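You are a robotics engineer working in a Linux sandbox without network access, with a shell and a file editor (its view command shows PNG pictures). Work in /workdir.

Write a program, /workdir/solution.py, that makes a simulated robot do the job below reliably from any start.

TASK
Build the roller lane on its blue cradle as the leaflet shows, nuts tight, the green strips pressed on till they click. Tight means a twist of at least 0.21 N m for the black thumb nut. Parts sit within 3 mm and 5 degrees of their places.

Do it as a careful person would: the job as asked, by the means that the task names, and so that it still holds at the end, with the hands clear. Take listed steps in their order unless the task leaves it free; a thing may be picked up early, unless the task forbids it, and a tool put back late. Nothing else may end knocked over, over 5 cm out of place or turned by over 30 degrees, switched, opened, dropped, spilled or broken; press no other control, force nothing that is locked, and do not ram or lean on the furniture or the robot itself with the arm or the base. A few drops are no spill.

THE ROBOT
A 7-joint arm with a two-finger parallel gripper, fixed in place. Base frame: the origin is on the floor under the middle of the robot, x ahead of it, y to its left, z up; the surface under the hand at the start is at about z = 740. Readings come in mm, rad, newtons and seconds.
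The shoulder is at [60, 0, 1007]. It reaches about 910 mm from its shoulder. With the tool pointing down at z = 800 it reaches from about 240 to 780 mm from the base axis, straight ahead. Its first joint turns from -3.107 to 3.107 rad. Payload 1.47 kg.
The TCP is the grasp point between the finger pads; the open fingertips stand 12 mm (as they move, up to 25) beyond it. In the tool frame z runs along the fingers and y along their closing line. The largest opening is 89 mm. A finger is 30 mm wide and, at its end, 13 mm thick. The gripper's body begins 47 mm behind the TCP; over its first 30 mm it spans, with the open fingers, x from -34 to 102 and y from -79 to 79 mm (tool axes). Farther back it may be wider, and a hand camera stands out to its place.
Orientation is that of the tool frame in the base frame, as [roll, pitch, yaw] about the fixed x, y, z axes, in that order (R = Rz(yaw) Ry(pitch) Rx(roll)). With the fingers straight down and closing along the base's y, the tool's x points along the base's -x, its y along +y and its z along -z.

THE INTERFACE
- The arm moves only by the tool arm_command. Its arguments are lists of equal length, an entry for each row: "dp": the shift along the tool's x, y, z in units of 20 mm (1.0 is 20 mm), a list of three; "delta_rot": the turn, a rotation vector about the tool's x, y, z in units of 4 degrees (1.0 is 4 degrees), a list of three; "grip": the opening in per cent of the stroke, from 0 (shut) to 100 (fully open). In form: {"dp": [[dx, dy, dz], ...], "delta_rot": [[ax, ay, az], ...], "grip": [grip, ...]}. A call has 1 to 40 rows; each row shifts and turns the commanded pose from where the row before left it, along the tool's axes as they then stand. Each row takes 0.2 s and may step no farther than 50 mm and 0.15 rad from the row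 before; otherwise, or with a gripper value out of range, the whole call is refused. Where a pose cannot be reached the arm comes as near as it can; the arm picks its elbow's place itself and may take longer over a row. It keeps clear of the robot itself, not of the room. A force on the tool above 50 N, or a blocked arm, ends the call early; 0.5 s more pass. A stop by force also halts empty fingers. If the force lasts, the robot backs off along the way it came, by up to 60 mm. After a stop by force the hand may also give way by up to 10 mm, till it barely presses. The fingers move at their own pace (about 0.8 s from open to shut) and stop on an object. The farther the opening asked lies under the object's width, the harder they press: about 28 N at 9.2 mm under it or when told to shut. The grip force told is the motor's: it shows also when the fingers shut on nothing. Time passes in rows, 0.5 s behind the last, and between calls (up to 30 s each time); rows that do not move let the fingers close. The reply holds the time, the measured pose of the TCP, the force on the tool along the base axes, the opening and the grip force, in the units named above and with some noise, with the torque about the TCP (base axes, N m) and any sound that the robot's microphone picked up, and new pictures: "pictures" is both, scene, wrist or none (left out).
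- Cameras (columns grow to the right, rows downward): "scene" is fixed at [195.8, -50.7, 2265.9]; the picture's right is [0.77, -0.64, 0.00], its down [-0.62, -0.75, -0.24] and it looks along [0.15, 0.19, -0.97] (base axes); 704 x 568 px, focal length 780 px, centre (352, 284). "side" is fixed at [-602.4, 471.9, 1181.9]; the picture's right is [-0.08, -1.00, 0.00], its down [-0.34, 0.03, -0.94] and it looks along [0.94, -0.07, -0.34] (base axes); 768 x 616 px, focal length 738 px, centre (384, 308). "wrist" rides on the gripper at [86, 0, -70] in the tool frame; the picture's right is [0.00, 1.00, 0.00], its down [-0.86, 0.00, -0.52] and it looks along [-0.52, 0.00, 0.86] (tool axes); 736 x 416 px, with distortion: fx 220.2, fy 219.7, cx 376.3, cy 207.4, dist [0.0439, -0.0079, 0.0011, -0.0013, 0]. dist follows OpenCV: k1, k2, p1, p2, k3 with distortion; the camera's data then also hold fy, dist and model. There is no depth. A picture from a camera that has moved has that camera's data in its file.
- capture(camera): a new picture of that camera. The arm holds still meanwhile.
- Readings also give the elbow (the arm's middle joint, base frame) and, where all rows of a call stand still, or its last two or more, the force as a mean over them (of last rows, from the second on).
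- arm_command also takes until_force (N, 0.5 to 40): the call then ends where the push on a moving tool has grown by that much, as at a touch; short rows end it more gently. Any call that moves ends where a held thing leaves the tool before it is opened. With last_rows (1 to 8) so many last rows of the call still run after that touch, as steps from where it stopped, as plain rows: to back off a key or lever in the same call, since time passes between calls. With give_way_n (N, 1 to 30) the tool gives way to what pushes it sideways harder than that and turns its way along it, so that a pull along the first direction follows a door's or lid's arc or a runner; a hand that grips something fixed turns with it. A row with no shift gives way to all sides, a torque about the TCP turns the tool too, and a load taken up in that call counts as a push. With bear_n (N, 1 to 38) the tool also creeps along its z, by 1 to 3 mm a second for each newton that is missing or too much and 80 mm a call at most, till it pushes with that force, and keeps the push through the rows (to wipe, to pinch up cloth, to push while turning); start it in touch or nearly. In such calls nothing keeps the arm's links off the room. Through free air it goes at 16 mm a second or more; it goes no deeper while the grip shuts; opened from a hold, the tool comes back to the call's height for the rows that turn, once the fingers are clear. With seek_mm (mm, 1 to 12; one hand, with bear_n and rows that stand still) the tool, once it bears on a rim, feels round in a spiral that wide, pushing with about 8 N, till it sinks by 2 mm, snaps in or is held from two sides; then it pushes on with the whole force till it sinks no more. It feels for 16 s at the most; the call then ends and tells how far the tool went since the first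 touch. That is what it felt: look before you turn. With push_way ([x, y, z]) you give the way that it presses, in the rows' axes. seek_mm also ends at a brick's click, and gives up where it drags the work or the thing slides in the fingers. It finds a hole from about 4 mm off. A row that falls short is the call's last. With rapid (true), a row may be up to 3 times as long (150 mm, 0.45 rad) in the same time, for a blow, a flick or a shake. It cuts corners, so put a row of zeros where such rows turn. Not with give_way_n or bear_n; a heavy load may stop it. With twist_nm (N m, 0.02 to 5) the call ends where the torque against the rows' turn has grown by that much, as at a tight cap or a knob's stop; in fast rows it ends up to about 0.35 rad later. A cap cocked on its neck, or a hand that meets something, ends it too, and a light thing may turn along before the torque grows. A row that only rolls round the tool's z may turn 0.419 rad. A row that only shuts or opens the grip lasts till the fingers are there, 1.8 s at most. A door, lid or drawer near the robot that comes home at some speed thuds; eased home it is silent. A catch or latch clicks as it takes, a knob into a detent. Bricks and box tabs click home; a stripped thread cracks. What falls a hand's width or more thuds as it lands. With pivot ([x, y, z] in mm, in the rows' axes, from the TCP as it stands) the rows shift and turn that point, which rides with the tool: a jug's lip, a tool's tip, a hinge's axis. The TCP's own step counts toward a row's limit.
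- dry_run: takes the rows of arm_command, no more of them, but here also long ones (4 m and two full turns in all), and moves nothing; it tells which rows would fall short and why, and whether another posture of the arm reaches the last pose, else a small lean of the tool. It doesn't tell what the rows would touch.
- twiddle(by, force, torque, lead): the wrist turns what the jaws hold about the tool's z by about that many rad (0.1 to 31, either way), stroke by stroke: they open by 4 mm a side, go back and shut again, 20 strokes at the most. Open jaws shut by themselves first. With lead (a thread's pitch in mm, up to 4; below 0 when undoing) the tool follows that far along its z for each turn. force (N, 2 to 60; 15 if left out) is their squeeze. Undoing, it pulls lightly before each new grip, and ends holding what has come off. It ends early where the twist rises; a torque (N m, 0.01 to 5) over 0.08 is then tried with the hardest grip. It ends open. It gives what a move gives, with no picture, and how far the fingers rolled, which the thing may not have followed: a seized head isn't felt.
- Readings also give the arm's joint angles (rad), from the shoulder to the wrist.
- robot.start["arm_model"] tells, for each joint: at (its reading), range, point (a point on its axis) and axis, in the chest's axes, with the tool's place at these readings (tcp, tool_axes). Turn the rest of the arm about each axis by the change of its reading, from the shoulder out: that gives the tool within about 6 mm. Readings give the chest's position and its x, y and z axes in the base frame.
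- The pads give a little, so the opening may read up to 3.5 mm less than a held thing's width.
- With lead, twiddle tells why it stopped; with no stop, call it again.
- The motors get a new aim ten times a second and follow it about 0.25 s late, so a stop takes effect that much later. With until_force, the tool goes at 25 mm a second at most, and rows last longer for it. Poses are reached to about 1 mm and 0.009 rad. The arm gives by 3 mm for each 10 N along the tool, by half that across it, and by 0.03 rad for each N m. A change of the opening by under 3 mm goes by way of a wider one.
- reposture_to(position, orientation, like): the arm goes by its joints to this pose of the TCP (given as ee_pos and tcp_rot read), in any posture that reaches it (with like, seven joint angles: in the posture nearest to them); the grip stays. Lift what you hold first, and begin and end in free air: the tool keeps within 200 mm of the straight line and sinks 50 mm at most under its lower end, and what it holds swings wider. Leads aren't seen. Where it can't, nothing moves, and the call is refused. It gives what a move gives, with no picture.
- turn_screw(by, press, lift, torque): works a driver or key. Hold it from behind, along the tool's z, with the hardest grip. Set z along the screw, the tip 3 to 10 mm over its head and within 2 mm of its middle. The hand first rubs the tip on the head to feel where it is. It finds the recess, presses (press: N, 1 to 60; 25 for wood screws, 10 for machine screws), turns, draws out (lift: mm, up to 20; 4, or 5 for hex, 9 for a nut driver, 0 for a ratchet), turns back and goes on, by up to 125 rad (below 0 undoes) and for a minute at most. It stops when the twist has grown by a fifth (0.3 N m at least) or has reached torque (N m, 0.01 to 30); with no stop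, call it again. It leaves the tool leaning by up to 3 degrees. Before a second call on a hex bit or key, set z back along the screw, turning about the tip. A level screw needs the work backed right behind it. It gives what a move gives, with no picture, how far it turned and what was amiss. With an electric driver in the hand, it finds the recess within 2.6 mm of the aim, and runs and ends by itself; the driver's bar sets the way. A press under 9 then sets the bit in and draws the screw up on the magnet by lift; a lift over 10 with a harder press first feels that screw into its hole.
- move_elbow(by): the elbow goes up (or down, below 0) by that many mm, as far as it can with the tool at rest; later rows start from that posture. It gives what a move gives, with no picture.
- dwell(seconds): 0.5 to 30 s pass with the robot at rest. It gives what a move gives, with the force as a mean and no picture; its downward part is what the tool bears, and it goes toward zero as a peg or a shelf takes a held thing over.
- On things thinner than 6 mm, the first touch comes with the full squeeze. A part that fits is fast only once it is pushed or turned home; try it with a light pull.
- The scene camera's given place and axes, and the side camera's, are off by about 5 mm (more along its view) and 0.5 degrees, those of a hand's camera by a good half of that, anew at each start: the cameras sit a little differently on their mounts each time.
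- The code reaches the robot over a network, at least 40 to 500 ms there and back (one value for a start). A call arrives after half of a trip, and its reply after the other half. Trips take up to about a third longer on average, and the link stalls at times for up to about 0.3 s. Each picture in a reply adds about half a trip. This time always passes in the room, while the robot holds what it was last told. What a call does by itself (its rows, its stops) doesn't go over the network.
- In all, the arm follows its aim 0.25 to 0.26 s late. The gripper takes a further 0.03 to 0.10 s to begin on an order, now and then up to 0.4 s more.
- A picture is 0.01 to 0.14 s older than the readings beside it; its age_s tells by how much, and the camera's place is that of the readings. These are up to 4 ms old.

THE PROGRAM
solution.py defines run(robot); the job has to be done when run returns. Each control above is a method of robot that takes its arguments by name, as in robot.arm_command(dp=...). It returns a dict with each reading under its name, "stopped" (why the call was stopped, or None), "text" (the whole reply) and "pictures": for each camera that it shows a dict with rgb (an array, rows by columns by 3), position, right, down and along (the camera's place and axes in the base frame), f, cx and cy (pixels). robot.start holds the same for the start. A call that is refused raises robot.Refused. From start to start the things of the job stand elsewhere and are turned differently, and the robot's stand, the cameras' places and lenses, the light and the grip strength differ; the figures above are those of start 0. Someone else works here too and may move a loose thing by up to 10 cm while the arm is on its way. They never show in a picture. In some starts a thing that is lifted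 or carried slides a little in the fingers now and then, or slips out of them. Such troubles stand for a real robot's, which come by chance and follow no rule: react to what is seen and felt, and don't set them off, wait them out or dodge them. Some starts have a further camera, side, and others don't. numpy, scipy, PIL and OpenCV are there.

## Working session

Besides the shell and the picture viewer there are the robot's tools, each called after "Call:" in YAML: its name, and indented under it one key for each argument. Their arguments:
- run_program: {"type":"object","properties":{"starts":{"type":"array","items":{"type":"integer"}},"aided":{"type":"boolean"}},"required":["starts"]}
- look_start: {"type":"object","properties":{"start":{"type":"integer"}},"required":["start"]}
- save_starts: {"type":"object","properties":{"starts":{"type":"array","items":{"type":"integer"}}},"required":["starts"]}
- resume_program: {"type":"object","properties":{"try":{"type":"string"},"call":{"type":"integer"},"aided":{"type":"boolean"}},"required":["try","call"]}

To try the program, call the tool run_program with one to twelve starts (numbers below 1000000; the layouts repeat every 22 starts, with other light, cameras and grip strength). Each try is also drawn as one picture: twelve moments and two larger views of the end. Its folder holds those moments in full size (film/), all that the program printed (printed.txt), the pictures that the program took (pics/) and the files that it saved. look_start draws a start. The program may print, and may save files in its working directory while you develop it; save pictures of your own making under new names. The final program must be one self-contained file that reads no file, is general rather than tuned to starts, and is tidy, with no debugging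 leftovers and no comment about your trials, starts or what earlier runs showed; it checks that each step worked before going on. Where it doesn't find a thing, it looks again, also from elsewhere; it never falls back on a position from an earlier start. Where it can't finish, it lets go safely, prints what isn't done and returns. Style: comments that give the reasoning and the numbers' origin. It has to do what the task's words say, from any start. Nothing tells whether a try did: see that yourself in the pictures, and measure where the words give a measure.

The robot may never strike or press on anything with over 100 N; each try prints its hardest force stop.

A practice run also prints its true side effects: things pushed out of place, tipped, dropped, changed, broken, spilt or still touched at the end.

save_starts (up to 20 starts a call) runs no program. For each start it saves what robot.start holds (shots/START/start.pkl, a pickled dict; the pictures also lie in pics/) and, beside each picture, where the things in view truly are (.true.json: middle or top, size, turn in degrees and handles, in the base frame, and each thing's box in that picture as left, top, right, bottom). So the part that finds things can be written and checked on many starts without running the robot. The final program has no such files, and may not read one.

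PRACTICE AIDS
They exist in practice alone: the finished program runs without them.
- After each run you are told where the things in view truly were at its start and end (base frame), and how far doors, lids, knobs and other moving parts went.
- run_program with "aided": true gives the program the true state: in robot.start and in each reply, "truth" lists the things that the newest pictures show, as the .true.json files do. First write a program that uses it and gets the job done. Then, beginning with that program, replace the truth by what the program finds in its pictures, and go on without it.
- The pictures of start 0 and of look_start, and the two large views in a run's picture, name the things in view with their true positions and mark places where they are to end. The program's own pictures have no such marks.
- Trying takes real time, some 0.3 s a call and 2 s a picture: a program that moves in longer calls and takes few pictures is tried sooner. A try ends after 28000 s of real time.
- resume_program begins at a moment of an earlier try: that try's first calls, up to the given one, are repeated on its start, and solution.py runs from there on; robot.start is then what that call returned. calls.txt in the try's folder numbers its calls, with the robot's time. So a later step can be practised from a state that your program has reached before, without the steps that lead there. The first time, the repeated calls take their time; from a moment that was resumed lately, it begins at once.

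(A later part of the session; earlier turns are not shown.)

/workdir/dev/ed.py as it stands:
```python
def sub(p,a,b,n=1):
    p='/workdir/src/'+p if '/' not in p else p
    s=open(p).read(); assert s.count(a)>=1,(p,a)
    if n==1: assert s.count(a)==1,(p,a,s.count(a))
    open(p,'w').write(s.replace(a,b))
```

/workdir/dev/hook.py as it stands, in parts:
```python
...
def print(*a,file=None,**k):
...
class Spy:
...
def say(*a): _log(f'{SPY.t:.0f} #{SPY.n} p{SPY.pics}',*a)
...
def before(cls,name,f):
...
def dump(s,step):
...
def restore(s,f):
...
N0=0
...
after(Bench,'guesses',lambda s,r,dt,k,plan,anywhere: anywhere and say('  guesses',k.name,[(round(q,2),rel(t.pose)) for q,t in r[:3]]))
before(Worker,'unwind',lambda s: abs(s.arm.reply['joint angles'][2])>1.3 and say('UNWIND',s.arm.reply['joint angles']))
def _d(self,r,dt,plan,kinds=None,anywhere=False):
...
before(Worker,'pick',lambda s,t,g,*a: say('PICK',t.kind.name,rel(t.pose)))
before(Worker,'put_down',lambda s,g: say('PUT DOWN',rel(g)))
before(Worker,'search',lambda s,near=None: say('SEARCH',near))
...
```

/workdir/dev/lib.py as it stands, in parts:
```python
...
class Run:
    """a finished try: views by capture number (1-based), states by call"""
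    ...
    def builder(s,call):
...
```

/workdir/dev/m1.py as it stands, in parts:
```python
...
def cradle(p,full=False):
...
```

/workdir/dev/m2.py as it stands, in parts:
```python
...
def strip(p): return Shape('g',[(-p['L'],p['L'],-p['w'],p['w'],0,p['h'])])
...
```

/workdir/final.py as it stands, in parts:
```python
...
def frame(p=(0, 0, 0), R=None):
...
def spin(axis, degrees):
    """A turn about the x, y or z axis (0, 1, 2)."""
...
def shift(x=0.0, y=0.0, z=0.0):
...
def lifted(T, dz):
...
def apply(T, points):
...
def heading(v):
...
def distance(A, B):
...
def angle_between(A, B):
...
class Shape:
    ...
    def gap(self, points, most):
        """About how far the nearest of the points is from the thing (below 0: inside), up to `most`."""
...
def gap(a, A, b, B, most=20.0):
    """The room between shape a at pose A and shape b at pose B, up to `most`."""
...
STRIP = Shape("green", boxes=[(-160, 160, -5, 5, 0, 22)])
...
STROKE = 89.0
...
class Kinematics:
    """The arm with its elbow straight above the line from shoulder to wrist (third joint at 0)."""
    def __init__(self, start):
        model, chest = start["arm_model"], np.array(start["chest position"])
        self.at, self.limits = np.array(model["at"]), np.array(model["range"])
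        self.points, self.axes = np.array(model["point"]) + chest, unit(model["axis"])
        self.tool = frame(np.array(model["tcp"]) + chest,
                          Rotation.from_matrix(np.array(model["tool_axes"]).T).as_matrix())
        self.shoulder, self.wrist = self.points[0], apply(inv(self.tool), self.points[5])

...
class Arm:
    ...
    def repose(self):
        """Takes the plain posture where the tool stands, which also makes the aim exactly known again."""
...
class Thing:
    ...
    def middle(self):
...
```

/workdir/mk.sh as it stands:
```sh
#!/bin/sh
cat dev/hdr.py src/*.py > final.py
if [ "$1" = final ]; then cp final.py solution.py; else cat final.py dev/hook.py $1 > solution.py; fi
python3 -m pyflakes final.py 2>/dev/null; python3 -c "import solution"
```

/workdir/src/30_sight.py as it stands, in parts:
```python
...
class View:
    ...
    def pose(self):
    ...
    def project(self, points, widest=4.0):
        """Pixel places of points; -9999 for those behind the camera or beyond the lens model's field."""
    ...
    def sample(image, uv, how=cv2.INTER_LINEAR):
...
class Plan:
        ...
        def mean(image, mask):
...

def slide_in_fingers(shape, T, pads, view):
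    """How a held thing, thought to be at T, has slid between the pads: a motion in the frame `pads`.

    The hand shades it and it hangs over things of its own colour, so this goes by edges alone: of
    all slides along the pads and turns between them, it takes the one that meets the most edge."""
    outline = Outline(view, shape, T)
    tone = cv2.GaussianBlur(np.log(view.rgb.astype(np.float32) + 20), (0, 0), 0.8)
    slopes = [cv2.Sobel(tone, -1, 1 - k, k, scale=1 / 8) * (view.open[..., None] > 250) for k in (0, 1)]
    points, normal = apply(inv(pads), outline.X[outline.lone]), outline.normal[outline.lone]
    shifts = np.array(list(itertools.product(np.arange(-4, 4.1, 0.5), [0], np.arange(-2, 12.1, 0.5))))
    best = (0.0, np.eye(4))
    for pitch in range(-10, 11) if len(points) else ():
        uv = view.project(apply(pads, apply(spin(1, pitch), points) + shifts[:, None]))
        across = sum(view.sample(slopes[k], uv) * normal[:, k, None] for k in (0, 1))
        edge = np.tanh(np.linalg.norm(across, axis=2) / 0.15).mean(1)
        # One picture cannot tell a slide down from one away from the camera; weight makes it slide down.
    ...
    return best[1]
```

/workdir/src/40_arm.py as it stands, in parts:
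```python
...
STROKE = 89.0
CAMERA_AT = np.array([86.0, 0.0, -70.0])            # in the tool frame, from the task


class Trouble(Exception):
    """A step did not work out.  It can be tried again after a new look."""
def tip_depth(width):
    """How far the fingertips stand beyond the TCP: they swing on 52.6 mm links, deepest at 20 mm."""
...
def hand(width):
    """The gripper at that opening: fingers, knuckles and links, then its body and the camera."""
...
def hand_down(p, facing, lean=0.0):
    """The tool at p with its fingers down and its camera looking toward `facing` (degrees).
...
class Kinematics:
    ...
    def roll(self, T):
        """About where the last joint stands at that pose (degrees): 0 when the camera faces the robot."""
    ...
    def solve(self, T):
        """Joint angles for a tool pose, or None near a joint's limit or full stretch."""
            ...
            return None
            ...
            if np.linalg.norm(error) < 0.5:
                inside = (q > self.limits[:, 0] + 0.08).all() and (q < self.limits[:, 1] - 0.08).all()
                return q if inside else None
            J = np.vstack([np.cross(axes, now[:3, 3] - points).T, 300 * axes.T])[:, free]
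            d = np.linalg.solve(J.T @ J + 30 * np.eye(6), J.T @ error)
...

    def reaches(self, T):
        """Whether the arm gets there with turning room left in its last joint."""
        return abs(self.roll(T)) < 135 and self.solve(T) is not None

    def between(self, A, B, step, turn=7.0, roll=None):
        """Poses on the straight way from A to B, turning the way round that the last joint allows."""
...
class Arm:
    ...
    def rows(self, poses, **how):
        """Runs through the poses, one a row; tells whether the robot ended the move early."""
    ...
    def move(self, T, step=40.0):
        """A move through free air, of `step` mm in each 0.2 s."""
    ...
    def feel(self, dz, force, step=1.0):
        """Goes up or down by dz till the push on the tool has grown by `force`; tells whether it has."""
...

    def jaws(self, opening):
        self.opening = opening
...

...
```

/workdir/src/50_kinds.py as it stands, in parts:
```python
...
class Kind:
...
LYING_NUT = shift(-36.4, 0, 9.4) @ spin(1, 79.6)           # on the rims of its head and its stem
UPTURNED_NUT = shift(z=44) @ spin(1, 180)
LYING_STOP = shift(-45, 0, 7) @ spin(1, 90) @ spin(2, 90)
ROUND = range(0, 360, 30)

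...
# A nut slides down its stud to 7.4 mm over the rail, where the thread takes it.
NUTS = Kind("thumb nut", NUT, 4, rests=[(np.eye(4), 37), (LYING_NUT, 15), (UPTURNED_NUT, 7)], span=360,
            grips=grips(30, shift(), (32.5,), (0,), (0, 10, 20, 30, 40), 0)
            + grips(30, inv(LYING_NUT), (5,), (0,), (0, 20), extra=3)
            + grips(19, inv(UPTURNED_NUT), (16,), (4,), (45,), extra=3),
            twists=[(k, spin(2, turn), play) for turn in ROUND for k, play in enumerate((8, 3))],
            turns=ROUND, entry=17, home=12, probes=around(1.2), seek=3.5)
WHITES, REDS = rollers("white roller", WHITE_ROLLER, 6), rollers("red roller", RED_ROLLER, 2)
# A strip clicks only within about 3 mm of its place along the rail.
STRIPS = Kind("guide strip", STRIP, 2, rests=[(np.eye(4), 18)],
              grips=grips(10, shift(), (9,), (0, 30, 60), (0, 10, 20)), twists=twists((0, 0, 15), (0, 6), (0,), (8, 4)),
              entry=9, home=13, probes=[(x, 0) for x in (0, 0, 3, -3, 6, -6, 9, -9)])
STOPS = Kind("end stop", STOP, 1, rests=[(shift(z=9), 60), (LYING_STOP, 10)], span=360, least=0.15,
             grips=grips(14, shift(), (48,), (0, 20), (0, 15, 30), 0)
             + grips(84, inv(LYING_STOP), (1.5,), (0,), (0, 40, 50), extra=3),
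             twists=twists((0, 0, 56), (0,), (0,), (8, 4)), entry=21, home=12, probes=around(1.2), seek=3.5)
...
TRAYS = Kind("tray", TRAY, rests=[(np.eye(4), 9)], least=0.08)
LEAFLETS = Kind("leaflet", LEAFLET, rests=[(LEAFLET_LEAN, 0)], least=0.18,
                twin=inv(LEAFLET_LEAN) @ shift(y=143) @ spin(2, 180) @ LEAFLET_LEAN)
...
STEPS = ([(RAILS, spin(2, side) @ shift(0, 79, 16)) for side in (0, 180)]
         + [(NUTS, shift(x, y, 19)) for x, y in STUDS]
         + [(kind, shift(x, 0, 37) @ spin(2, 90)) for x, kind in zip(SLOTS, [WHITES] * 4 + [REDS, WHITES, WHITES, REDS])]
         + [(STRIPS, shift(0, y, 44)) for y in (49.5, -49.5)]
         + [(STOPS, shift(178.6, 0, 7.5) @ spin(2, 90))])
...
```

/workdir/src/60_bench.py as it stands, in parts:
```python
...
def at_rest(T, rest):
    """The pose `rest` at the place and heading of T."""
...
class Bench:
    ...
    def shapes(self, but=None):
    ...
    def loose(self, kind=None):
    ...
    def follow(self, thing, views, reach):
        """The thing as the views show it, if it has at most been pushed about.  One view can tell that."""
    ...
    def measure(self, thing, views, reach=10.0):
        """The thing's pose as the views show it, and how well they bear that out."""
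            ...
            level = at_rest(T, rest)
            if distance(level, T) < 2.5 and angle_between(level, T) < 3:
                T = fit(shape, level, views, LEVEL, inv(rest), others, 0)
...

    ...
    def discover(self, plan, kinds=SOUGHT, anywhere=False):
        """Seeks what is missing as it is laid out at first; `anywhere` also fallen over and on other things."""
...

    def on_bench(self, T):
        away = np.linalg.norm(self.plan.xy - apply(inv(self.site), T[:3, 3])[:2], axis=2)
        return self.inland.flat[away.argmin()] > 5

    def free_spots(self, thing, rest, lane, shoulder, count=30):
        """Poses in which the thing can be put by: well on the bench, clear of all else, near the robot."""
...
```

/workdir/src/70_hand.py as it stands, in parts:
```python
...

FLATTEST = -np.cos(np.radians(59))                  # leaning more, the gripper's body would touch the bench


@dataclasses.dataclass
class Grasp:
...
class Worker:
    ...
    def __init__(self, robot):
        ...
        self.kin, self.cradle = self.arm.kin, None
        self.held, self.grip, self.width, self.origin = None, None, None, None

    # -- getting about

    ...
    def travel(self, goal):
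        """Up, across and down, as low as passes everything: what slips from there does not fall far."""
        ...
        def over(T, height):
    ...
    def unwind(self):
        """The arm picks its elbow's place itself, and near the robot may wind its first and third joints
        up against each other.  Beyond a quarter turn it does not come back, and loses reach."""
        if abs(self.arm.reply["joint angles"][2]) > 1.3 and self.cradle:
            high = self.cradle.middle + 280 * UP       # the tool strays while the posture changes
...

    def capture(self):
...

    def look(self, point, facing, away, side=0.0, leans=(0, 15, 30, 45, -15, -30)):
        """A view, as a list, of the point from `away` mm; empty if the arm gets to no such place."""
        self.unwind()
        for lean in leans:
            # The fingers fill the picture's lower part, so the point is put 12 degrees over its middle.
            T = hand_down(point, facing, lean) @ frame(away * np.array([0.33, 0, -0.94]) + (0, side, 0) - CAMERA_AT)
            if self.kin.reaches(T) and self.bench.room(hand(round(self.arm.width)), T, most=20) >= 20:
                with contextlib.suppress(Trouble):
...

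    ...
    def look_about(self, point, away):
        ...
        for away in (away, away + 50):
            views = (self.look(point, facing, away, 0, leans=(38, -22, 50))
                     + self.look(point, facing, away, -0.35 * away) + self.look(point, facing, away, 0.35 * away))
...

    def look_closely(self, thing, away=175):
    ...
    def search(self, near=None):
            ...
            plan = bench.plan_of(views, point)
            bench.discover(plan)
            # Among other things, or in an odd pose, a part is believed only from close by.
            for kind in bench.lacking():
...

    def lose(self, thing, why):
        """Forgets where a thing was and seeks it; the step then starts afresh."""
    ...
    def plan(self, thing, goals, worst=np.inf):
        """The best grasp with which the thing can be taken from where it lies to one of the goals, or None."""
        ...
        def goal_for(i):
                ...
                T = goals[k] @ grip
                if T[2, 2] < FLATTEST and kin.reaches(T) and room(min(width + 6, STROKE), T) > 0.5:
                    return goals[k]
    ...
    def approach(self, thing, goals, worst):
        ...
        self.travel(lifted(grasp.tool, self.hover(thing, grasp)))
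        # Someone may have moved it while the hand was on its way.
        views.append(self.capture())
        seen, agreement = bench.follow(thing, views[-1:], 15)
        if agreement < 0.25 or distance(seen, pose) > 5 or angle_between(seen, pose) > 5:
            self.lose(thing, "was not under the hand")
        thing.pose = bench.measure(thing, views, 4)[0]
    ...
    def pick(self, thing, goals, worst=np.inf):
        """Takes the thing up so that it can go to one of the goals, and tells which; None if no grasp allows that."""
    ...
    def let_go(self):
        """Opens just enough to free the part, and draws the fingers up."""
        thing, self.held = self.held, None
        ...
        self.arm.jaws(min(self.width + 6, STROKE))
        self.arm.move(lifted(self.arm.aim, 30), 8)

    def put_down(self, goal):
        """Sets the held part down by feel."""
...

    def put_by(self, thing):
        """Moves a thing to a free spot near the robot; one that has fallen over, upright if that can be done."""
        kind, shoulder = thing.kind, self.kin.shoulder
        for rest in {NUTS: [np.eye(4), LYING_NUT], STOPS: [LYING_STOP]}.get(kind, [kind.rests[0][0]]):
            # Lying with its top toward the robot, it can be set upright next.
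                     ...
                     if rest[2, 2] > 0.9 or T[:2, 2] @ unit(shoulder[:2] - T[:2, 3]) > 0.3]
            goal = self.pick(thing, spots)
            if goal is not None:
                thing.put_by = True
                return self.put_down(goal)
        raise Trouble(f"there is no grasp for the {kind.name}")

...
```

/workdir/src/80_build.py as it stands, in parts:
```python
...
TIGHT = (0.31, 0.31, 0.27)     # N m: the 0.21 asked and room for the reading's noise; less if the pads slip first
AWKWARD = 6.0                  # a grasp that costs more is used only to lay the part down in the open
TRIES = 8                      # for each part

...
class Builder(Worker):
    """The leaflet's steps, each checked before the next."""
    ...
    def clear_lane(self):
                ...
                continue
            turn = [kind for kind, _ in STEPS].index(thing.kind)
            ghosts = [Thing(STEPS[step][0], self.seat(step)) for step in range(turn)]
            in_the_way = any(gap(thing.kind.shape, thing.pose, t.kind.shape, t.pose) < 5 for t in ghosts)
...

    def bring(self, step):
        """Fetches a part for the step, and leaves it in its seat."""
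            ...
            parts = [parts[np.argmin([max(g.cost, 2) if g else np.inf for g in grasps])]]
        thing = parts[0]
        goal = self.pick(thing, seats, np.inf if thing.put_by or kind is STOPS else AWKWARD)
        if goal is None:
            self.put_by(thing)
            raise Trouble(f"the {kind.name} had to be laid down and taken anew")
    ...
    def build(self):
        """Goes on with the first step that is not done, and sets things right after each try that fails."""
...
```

```bash
cd /workdir && python3 - <<'E'
exec(open('dev/ed.py').read())
# arm
sub('40_arm.py','''                inside = (q > self.limits[:, 0] + 0.08).all() and (q < self.limits[:, 1] - 0.08).all()
                return q if inside else None''','''                inside = (q > self.limits[:, 0] + 0.08).all() and (q < self.limits[:, 1] - 0.08).all()
                # Where the sixth joint passes through 0, the wrist may flip over.
                return q if inside and q[5] > 0.2 else None''')
sub('40_arm.py','''    def jaws(self, opening):''','''    def wipe(self, way, force):
        """Moves by `way` while bearing down with that force."""
        self.rows([self.aim] * 3 + self.kin.between(self.aim, frame(way) @ self.aim, 7), bear_n=force)
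        self.aim = self.pose

    def jaws(self, opening):''')
sub('70_hand.py','''        if abs(self.arm.reply["joint angles"][2]) > 1.3 and self.cradle:''','''        if max(np.abs(self.arm.reply["joint angles"])[[2, 4]]) > 1.3 and self.cradle:''')
sub('70_hand.py','''may wind its first and third joints
        up against each other.''','''may wind its first, third and fifth joints
        up against each other.''')
# slide
sub('30_sight.py','for pitch in range(-10, 11) if','for pitch in range(-20, 21) if')
sub('30_sight.py','''def slide_in_fingers(''','''def seam_depths(T, views):
    """How much darker than their sides two lines on a lying strip are: 6 and 16 mm from its lower edge at T."""
    zs = np.arange(2, 20.1, 0.5)
    points = apply(T, np.stack(np.broadcast_arrays(np.arange(-150, 151, 2.0)[:, None], 5, zs), -1))
    tone, total = np.zeros(len(zs)), 1e-9
    for view in views:
        uv = view.project(points)
        weight = (view.sample(view.open & view.maps["green"], uv).min(1) > 128) * np.ptp(uv, axis=1).sum(1) ** 3
        tone, total = tone + weight @ np.log(view.sample(view.rgb[..., 1], uv) + 10.0), total + weight.sum()
    dip = ((tone[:-8] + tone[8:]) / 2 - tone[4:-4]) / total
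    return [dip[np.abs(zs[4:-4] - z) <= 1.5].max() for z in (6, 16)]


def slide_in_fingers(''')
# kinds
sub('50_kinds.py','''ROUND = range(0, 360, 30)''','''LYING_STRIP = shift(0, 11, 5) @ spin(0, 90)
ROUND = range(0, 360, 30)''')
sub('50_kinds.py','''rests=[(np.eye(4), 37), (LYING_NUT, 15), (UPTURNED_NUT, 7)], span=360,
            grips=grips(30, shift(), (32.5,), (0,), (0, 10, 20, 30, 40), 0)
            + grips(30, inv(LYING_NUT), (5,), (0,), (0, 20), extra=3)
''','''span=360,
            rests=[(np.eye(4), 37), (LYING_NUT, 15), (lifted(LYING_NUT, 16), 31), (UPTURNED_NUT, 7)],
            grips=grips(30, shift(), (32.5,), (0,), (0, 10, 20, 30, 40), 0)
            + grips(30, inv(LYING_NUT), (5, 9), (0, 10), (0, 20), extra=3)
            + grips(19, inv(LYING_NUT) @ shift(-31), (5, 8), (0, 9), (0, 20), extra=4)
''')
sub('50_kinds.py','''STRIPS = Kind("guide strip", STRIP, 2, rests=[(np.eye(4), 18)],
              grips=grips(10, shift(), (9,), (0, 30, 60), (0, 10, 20)), twists=twists((0, 0, 15), (0, 6), (0,), (8, 4)),''',
'''STRIPS = Kind("guide strip", STRIP, 2, rests=[(np.eye(4), 18), (LYING_STRIP, 8), (shift(z=64), 82)],
              grips=grips(10, shift(), (9,), (0, 30, 60), (0, 10, 20))
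              + grips(22, inv(LYING_STRIP), (2,), (0, 45, 88), (0, 10, 20)),
              twists=twists((0, 0, 15), (0, 6), (0,), (8, 4)),''')
# bench
sub('60_bench.py','''    def on_bench(self, T):
        away = np.linalg.norm(self.plan.xy - apply(inv(self.site), T[:3, 3])[:2], axis=2)
        return self.inland.flat[away.argmin()] > 5
''','''    def on_bench(self, T, margin=5):
        away = np.linalg.norm(self.plan.xy - apply(inv(self.site), T[:3, 3])[:2], axis=2)
        return self.inland.flat[away.argmin()] > margin

    def ways_out(self, thing):
        """Shifts by which a thing can be drawn into the open, the best first.  Lengthwise it neither rolls nor tips."""
        shape, ways = thing.kind.shape, []
        lengthwise = heading(thing.pose[:3, np.argmax(shape.hi - shape.lo)])

        def room(T):
            return min(gap(shape, T, *other, 25) for other in self.shapes(thing))

        for side, askew in itertools.product((0, 180), (0, -10, 10)):
            for length in range(10, 250, 10):
                way = apply(spin(2, lengthwise + side + askew), (length, 0, 0))
                T = frame(way) @ thing.pose
                if room(lifted(T, 2)) < min(room(lifted(thing.pose, 2)), 0) - 2 or not self.on_bench(T, 45):
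                    break
                ways += [(length / 25 + abs(askew) / 5 - room(T), way)] if length >= 30 else []
        return [way for _, way in sorted(ways, key=lambda w: w[0])]
''')
# hand
sub('70_hand.py','''        self.held, self.grip, self.width, self.origin = None, None, None, None
''','''        self.held, self.grip, self.width, self.origin = None, None, None, None
        self.doubted = np.eye(4)                       # where a part last seemed to have gone from under the hand
''')
sub('70_hand.py','''        # Someone may have moved it while the hand was on its way.
        views.append(self.capture())
        seen, agreement = bench.follow(thing, views[-1:], 15)
        if agreement < 0.25 or distance(seen, pose) > 5 or angle_between(seen, pose) > 5:
            self.lose(thing, "was not under the hand")''','''        # Someone may have moved it while the hand was on its way.  If it was then found at the same
        # place again, the hand's shade had only made it seem so.
        views.append(self.capture())
        seen, agreement = bench.follow(thing, views[-1:], 15)
        if (agreement < 0.4 or distance(seen, pose) > 5 or angle_between(seen, pose) > 5) \\
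                and distance(pose, self.doubted) > 5:
            self.doubted = pose
            self.lose(thing, "was not under the hand")''')
sub('70_hand.py','''            bench.discover(plan)
            # Among other things, or in an odd pose, a part is believed only from close by.''','''            bench.discover(plan, [LEAFLETS, TRAYS])
            # It may lie among other things, or in an odd pose, so a part is believed only from close by.''')
sub('70_hand.py','''                if T[2, 2] < FLATTEST and kin.reaches(T) and room(''','''                if T[2, 2] < -0.1 and kin.reaches(T) and room(''')
sub('70_hand.py','''and draws the fingers up."""''','''and draws the fingers back."""''')
sub('70_hand.py','''        self.arm.move(lifted(self.arm.aim, 30), 8)

    def put_down''','''        self.arm.move(self.arm.aim @ shift(z=-30), 8)

    def put_down''')
sub('70_hand.py','''    def put_by(self, thing):
        """Moves a thing to a free spot near the robot; one that has fallen over, upright if that can be done."""
        kind, shoulder = thing.kind, self.kin.shoulder
        for rest in {NUTS: [np.eye(4), LYING_NUT], STOPS: [LYING_STOP]}.get(kind, [kind.rests[0][0]]):''','''    def drag(self, thing):
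        """Draws a part that the fingers cannot get round into the open, with the shut fingertips on its top."""
        arm, bench, body = self.arm, self.bench, apply(thing.pose, thing.kind.shape.corners[0])
        top = np.r_[body[:, :2].mean(0), body[:, 2].max() + tip_depth(0)]
        for way, (x, y), turn in itertools.product(bench.ways_out(thing), itertools.product((0, 9, -9), repeat=2),
                                                   (0, 90, 180, 270)):
            T = hand_down(top, heading(way) + turn) @ shift(x, y)
            path = [T] + self.kin.between(T, frame(way) @ T, 10)
            if all(bench.room(hand(0), P, thing) > 2 for P in path) and all(map(self.kin.reaches, (T, path[-1]))):
                arm.jaws(0)
                self.travel(lifted(T, 12))
                arm.feel(-25, 3)
                arm.wipe(way, 5)
                arm.move(lifted(arm.aim, 30), 8)
                thing.pose = frame(way) @ thing.pose
                return
        raise Trouble(f"there is no way to get at the {thing.kind.name}")

    def put_by(self, thing):
        """Moves a thing to a free spot near the robot; one that has fallen over, upright if that can be done."""
        kind, shoulder = thing.kind, self.kin.shoulder
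        rests = {NUTS: [np.eye(4), LYING_NUT], STRIPS: [np.eye(4), LYING_STRIP], STOPS: [LYING_STOP]}
        for rest in rests.get(kind, [kind.rests[0][0]]):''')
sub('70_hand.py','''            goal = self.pick(thing, spots)
            if goal is not None:
                thing.put_by = True
                return self.put_down(goal)
        raise Trouble(f"there is no grasp for the {kind.name}")''','''            goal = self.pick(thing, spots, RISKY)
            if goal is not None:
                thing.put_by = True
                return self.put_down(goal)
        self.drag(thing)
        raise Trouble(f"the {kind.name} had to be drawn into the open")''')
sub('70_hand.py','''FLATTEST = -np.cos(np.radians(59))                  # leaning more, the gripper's body would touch the bench
''','''FLATTEST = -np.cos(np.radians(59))                  # leaning more, the gripper's body would touch the bench
AWKWARD = 6.0                                       # a grasp that costs more only lays the part down in the open
RISKY = 16.0                                        # one that costs more than this may shoot it out of the pads
''')
# build
sub('80_build.py','''AWKWARD = 6.0                  # a grasp that costs more is used only to lay the part down in the open
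TRIES = 8  ''','''TRIES = 12 ''')
sub('80_build.py','''            turn = [kind for kind, _ in STEPS].index(thing.kind)
''','''            turn = max(step for step, (kind, _) in enumerate(STEPS) if kind is thing.kind)
''')
sub('80_build.py','''    def bring(self, step):''','''    def stand_up(self, strip):
        """Stands a strip that has fallen over across the lane, on two nuts.

        That takes a quarter turn about its length and leaves the hand level, for which there is room
        only so high over the bench.  Let go 10 degrees short of upright, it settles by itself."""
        views = self.look_closely(strip)
        T = self.bench.measure(strip, views)[0]
        T = T if T[2, 1] > 0 else T @ spin(2, 180)
        # A seam runs along its flank 6 mm from the groove's side, which has to end up below.
        strip.pose = T @ (inv(LYING_STRIP) @ spin(2, 180) @ LYING_STRIP if np.argmax(seam_depths(T, views)) else np.eye(4))
        goal = self.pick(strip, [self.cradle.pose @ shift(x, y, 67) @ spin(2, yaw) @ spin(0, 10)
                                 for x in (-100, 100) for y in (-30, 30) for yaw in (90, 270)], RISKY)
        if goal is None:
            self.put_by(strip)
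            raise Trouble("the strip had to be laid down and taken anew")
        self.put_down(goal)
        strip.pose = lifted(goal @ spin(0, -10), -3)

    def bring(self, step):''')
sub('80_build.py','''        thing = parts[0]
''','''        thing = parts[0]
        if kind is STRIPS and thing.pose[2, 2] < 0.7:
            self.stand_up(thing)
''')
sub('dev/hook.py',"before(Worker,'put_down'","before(Worker,'drag',lambda s,t: say('DRAG',t.kind.name,rel(t.pose)))\nafter(Arm,'wipe',lambda s,r,dt,way,f: say('  wipe',way@B.bench.site[:3,:3],rel(s.pose),s.reply['contact_force'],s.reply['stopped']))\nbefore(Worker,'put_down'")
sub('dev/hook.py',"before(Worker,'unwind',lambda s: abs(s.arm.reply['joint angles'][2])>1.3","before(Worker,'unwind',lambda s: max(np.abs(s.arm.reply['joint angles'])[[2,4]])>1.3")
E
./mk.sh; export OMP_NUM_THREADS=1 OPENBLAS_NUM_THREADS=1
cat > dev/n23.py <<'E'
exec(open('dev/lib.py').read())
def rel(b,T):
    D=inv(b.site)@T; return f"{D[:3,3].round(0)} x{D[:3,0].round(2)} z{D[:3,2].round(2)}"
R=Run('020_start2'); w=R.builder(972); b=w.bench; s=b.loose(STRIPS)[0]; print(rel(b,s.pose))
V=[R.view(k) for k in (188,189,190)]; s.pose=at_rest(s.pose if s.pose[2,1]>0 else s.pose@spin(2,180),LYING_STRIP); T=b.measure(s,V)[0]; print(rel(b,T),seam_depths(T,V))
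for T in (T,T@inv(LYING_STRIP)@spin(2,180)@LYING_STRIP):
    s.pose=T; print(seam_depths(T,V))
    P=[w.cradle.pose @ shift(x, y, 67) @ spin(2, yaw) @ spin(0, 10) for x in (-100, 100) for y in (-30, 30) for yaw in (90, 270)]
    t=time.time(); g=w.plan(s,P,RISKY); print(time.time()-t, g and (g.cost,rel(b,g.tool),rel(b,g.goal),rel(b,g.goal@g.grip),w.kin.solve(g.goal@g.grip)))
R=Run('020_start17'); w=R.builder(321); b=w.bench; nut=[t for t in b.loose(NUTS) if t.pose[2,2]<0.5][0]
sp=b.free_spots(nut,LYING_NUT,w.cradle.pose,w.kin.shoulder); g=w.plan(nut,sp,RISKY); print(g and (g.cost,g.width,rel(b,g.tool),rel(b,g.goal)))
t=time.time(); print([(x@b.site[:3,:3]).round() for x in b.ways_out(nut)[:3]],time.time()-t)
for call in (606,648):
    R=Run('020_start18'); w=R.builder(call); b=w.bench; r=b.loose(WHITES)[0]
    t=time.time(); print([(x@b.site[:3,:3]).round() for x in b.ways_out(r)[:3]],time.time()-t,[rel(b,t.pose) for t in b.things if t.kind is TRAYS])
E
python3 dev/n23.py
```

```text
[400. 128.   6.] x[-0.07  1.   -0.  ] z[0.98 0.07 0.21]
[399. 126.   7.] x[-0.07  1.   -0.  ] z[ 1.    0.07 -0.07] [np.float64(1.9624010235649493e-05), np.float64(0.0914264485556928)]
[np.float64(1.9624010235649493e-05), np.float64(0.0914264485556928)]
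2.330502510070801 (np.float64(7.887066183906484), '[418.  39.  28.] x[-0.07  1.   -0.  ] z[-0.07 -0.   -1.  ]', '[-92. -30.  68.] x[ 0.01  1.   -0.  ] z[0.17 0.   0.98]', '[-112. -118.   82.] x[ 0.01  1.   -0.  ] z[ 0.98 -0.01 -0.17]', array([ 1.73,  0.84,  0.  ,  1.67, -0.65,  1.92,  1.2 ]))
[np.float64(0.09142644855569287), np.float64(1.962401023506903e-05)]
0.5847697257995605 (np.float64(2.5396333066277554), '[409. 131.  31.] x[-0.07  0.98 -0.17] z[ 0.05 -0.17 -0.98]', '[108. -31.  68.] x[-0.01 -1.    0.  ] z[-0.17  0.    0.98]', '[130. -27.  83.] x[-0.16  0.99 -0.03] z[-0.97 -0.17 -0.17]', array([ 0.2 ,  0.83,  0.  ,  1.7 ,  0.83,  1.83, -1.09]))
(np.float64(4.885415431451095), 19, '[227. -40.  31.] x[0.88 0.47 0.  ] z[ 0. -0. -1.]', '[290.  26.   9.] x[-0.   -0.18 -0.98] z[-0.   -0.98  0.18]')
[array([53., 28., -0.]), array([62., 33., -0.]), array([70., 38., -0.])] 0.3031477928161621
[array([ -1., -30.,   0.]), array([ -1., -40.,   0.]), array([ -1., -50.,   0.])] 0.6711666584014893 ['[-296.   63.   -1.] x[ 1.  0. -0.] z[0. 0. 1.]']
[array([ -3., -40.,   0.]), array([ -2., -30.,   0.]), array([-5., 50., -0.])] 0.39815211296081543 ['[-296.   63.   -1.] x[ 1.  0. -0.] z[0. 0. 1.]']
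```

```bash
cd /workdir && python3 - <<'E'
exec(open('dev/ed.py').read())
sub('70_hand.py','''                if T[2, 2] < -0.1 and kin.reaches(T) and room(min(width + 6, STROKE), T) > 0.5:''','''                need = 0.5 if T[2, 2] < FLATTEST else 5.5          # a hand that is nearly level comes down on its side
                if T[2, 2] < -0.1 and kin.reaches(T) and room(min(width + 6, STROKE), T) > need:''')
sub('60_bench.py','angle_between(level, T) < 3:','angle_between(level, T) < 7:')
sub('80_build.py','shift(x, y, 67) @ spin(2, yaw)','shift(x, y, 64) @ spin(2, yaw)')
sub('80_build.py','strip.pose = lifted(goal @ spin(0, -10), -3)','strip.pose = goal @ spin(0, -10)')
E
cat > res.sh <<'E'
#!/bin/sh
# res.sh TRY CALL NSTEPS [python lines run before going on]
cat > tmp/x.py <<F

class Done(Exception): pass
def run(robot):
    global SPY,B,N0
    SPY=Spy(robot); N0=$2
    b=B=Builder(SPY); d=restore(b,'/workdir/runs/$1/state_$2.pkl'); arm=b.arm; bench=b.bench
    b.kin=arm.kin=Kinematics(dict(robot.start,arm_model=d['model'],**{'chest position':[0,0,1006.9]})) if 'arm_model' not in robot.start else b.kin
    pickle.dump(dict(mount=b.camera.mount,votes=b.camera.votes),open('cal.pkl','wb'))
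    arm.repose()
    def stop(s,step):
        if step>=d['step']+$3: raise Done
    before(Builder,'install',stop)
    try:
        ${4:-pass}
        b.build()
    except Done: builtins.print('done')
    except Exception: traceback.print_exc(file=sys.stdout)
F
./mk.sh tmp/x.py
E
chmod +x res.sh; ./res.sh 020_start2 972 1
```

```text
(no output)
```

Call:
resume_program:
  try: "020_start2"
  call: 972
  aided: true

```text
start 2: the program ran to its end; ended at 2045 s after 103 calls; force stops 0; side effects: none; picture: runs/021_start2/film.png
truly, at the start (base frame, mm): blue lane cradle middle [352.0, 341.0, 757.0], turned -45.0 degrees; slotted rail middle [436.0, 481.0, 757.0], turned -49.0 degrees; slotted rail middle [566.0, 506.0, 757.0], turned 134.0 degrees; white roller middle [128.0, 555.0, 762.0], turned 45.0 degrees; white roller middle [17.0, 698.0, 751.0], turned 103.0 degrees; white roller middle [262.0, 624.0, 762.0], turned 45.0 degrees; white roller middle [194.0, 465.0, 751.0], turned -126.0 degrees; red brake roller middle [19.0, 524.0, 751.0], turned 140.0 degrees; white roller middle [183.0, 688.0, 760.0], turned -63.0 degrees; white roller middle [136.0, 799.0, 751.0], turned -138.0 degrees; red brake roller middle [253.0, 766.0, 751.0], turned 123.0 degrees; yellow end stop middle [669.0, 310.0, 782.0], turned -48.0 degrees; green guide strip middle [735.0, 52.0, 751.0], turned 35.0 degrees; green guide strip middle [719.0, 157.0, 751.0], turned 49.0 degrees; black thumb nut middle [521.0, 184.0, 762.0], turned 62.0 degrees; black thumb nut middle [595.0, 236.0, 762.0], turned -118.0 degrees
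truly, at the end (base frame, mm): blue lane cradle middle [351.0, 340.0, 757.0], turned -45.0 degrees; slotted rail middle [376.0, 416.0, 773.0], turned -45.0 degrees; slotted rail middle [275.0, 316.0, 773.0], turned 135.0 degrees; white roller middle [227.0, 465.0, 777.0], turned 45.0 degrees; white roller middle [368.0, 323.0, 777.0], turned 45.0 degrees; white roller middle [255.0, 436.0, 777.0], turned 45.0 degrees; white roller middle [283.0, 408.0, 777.0], turned -135.0 degrees; red brake roller middle [340.0, 352.0, 777.0], turned 45.0 degrees; white roller middle [312.0, 380.0, 777.0], turned -135.0 degrees; white roller middle [395.0, 295.0, 777.0], turned -135.0 degrees; red brake roller middle [424.0, 266.0, 777.0], turned 45.0 degrees; yellow end stop middle [669.0, 310.0, 782.0], turned -48.0 degrees; green guide strip middle [361.0, 401.0, 795.0], turned 135.0 degrees; green guide strip middle [290.0, 331.0, 795.0], turned 135.0 degrees; black thumb nut middle [198.0, 381.0, 781.0], turned 75.0 degrees; black thumb nut middle [339.0, 239.0, 781.0], turned -132.0 degrees
1896 Part 16 (guide strip): the guide strip was not where it had been.
done
```

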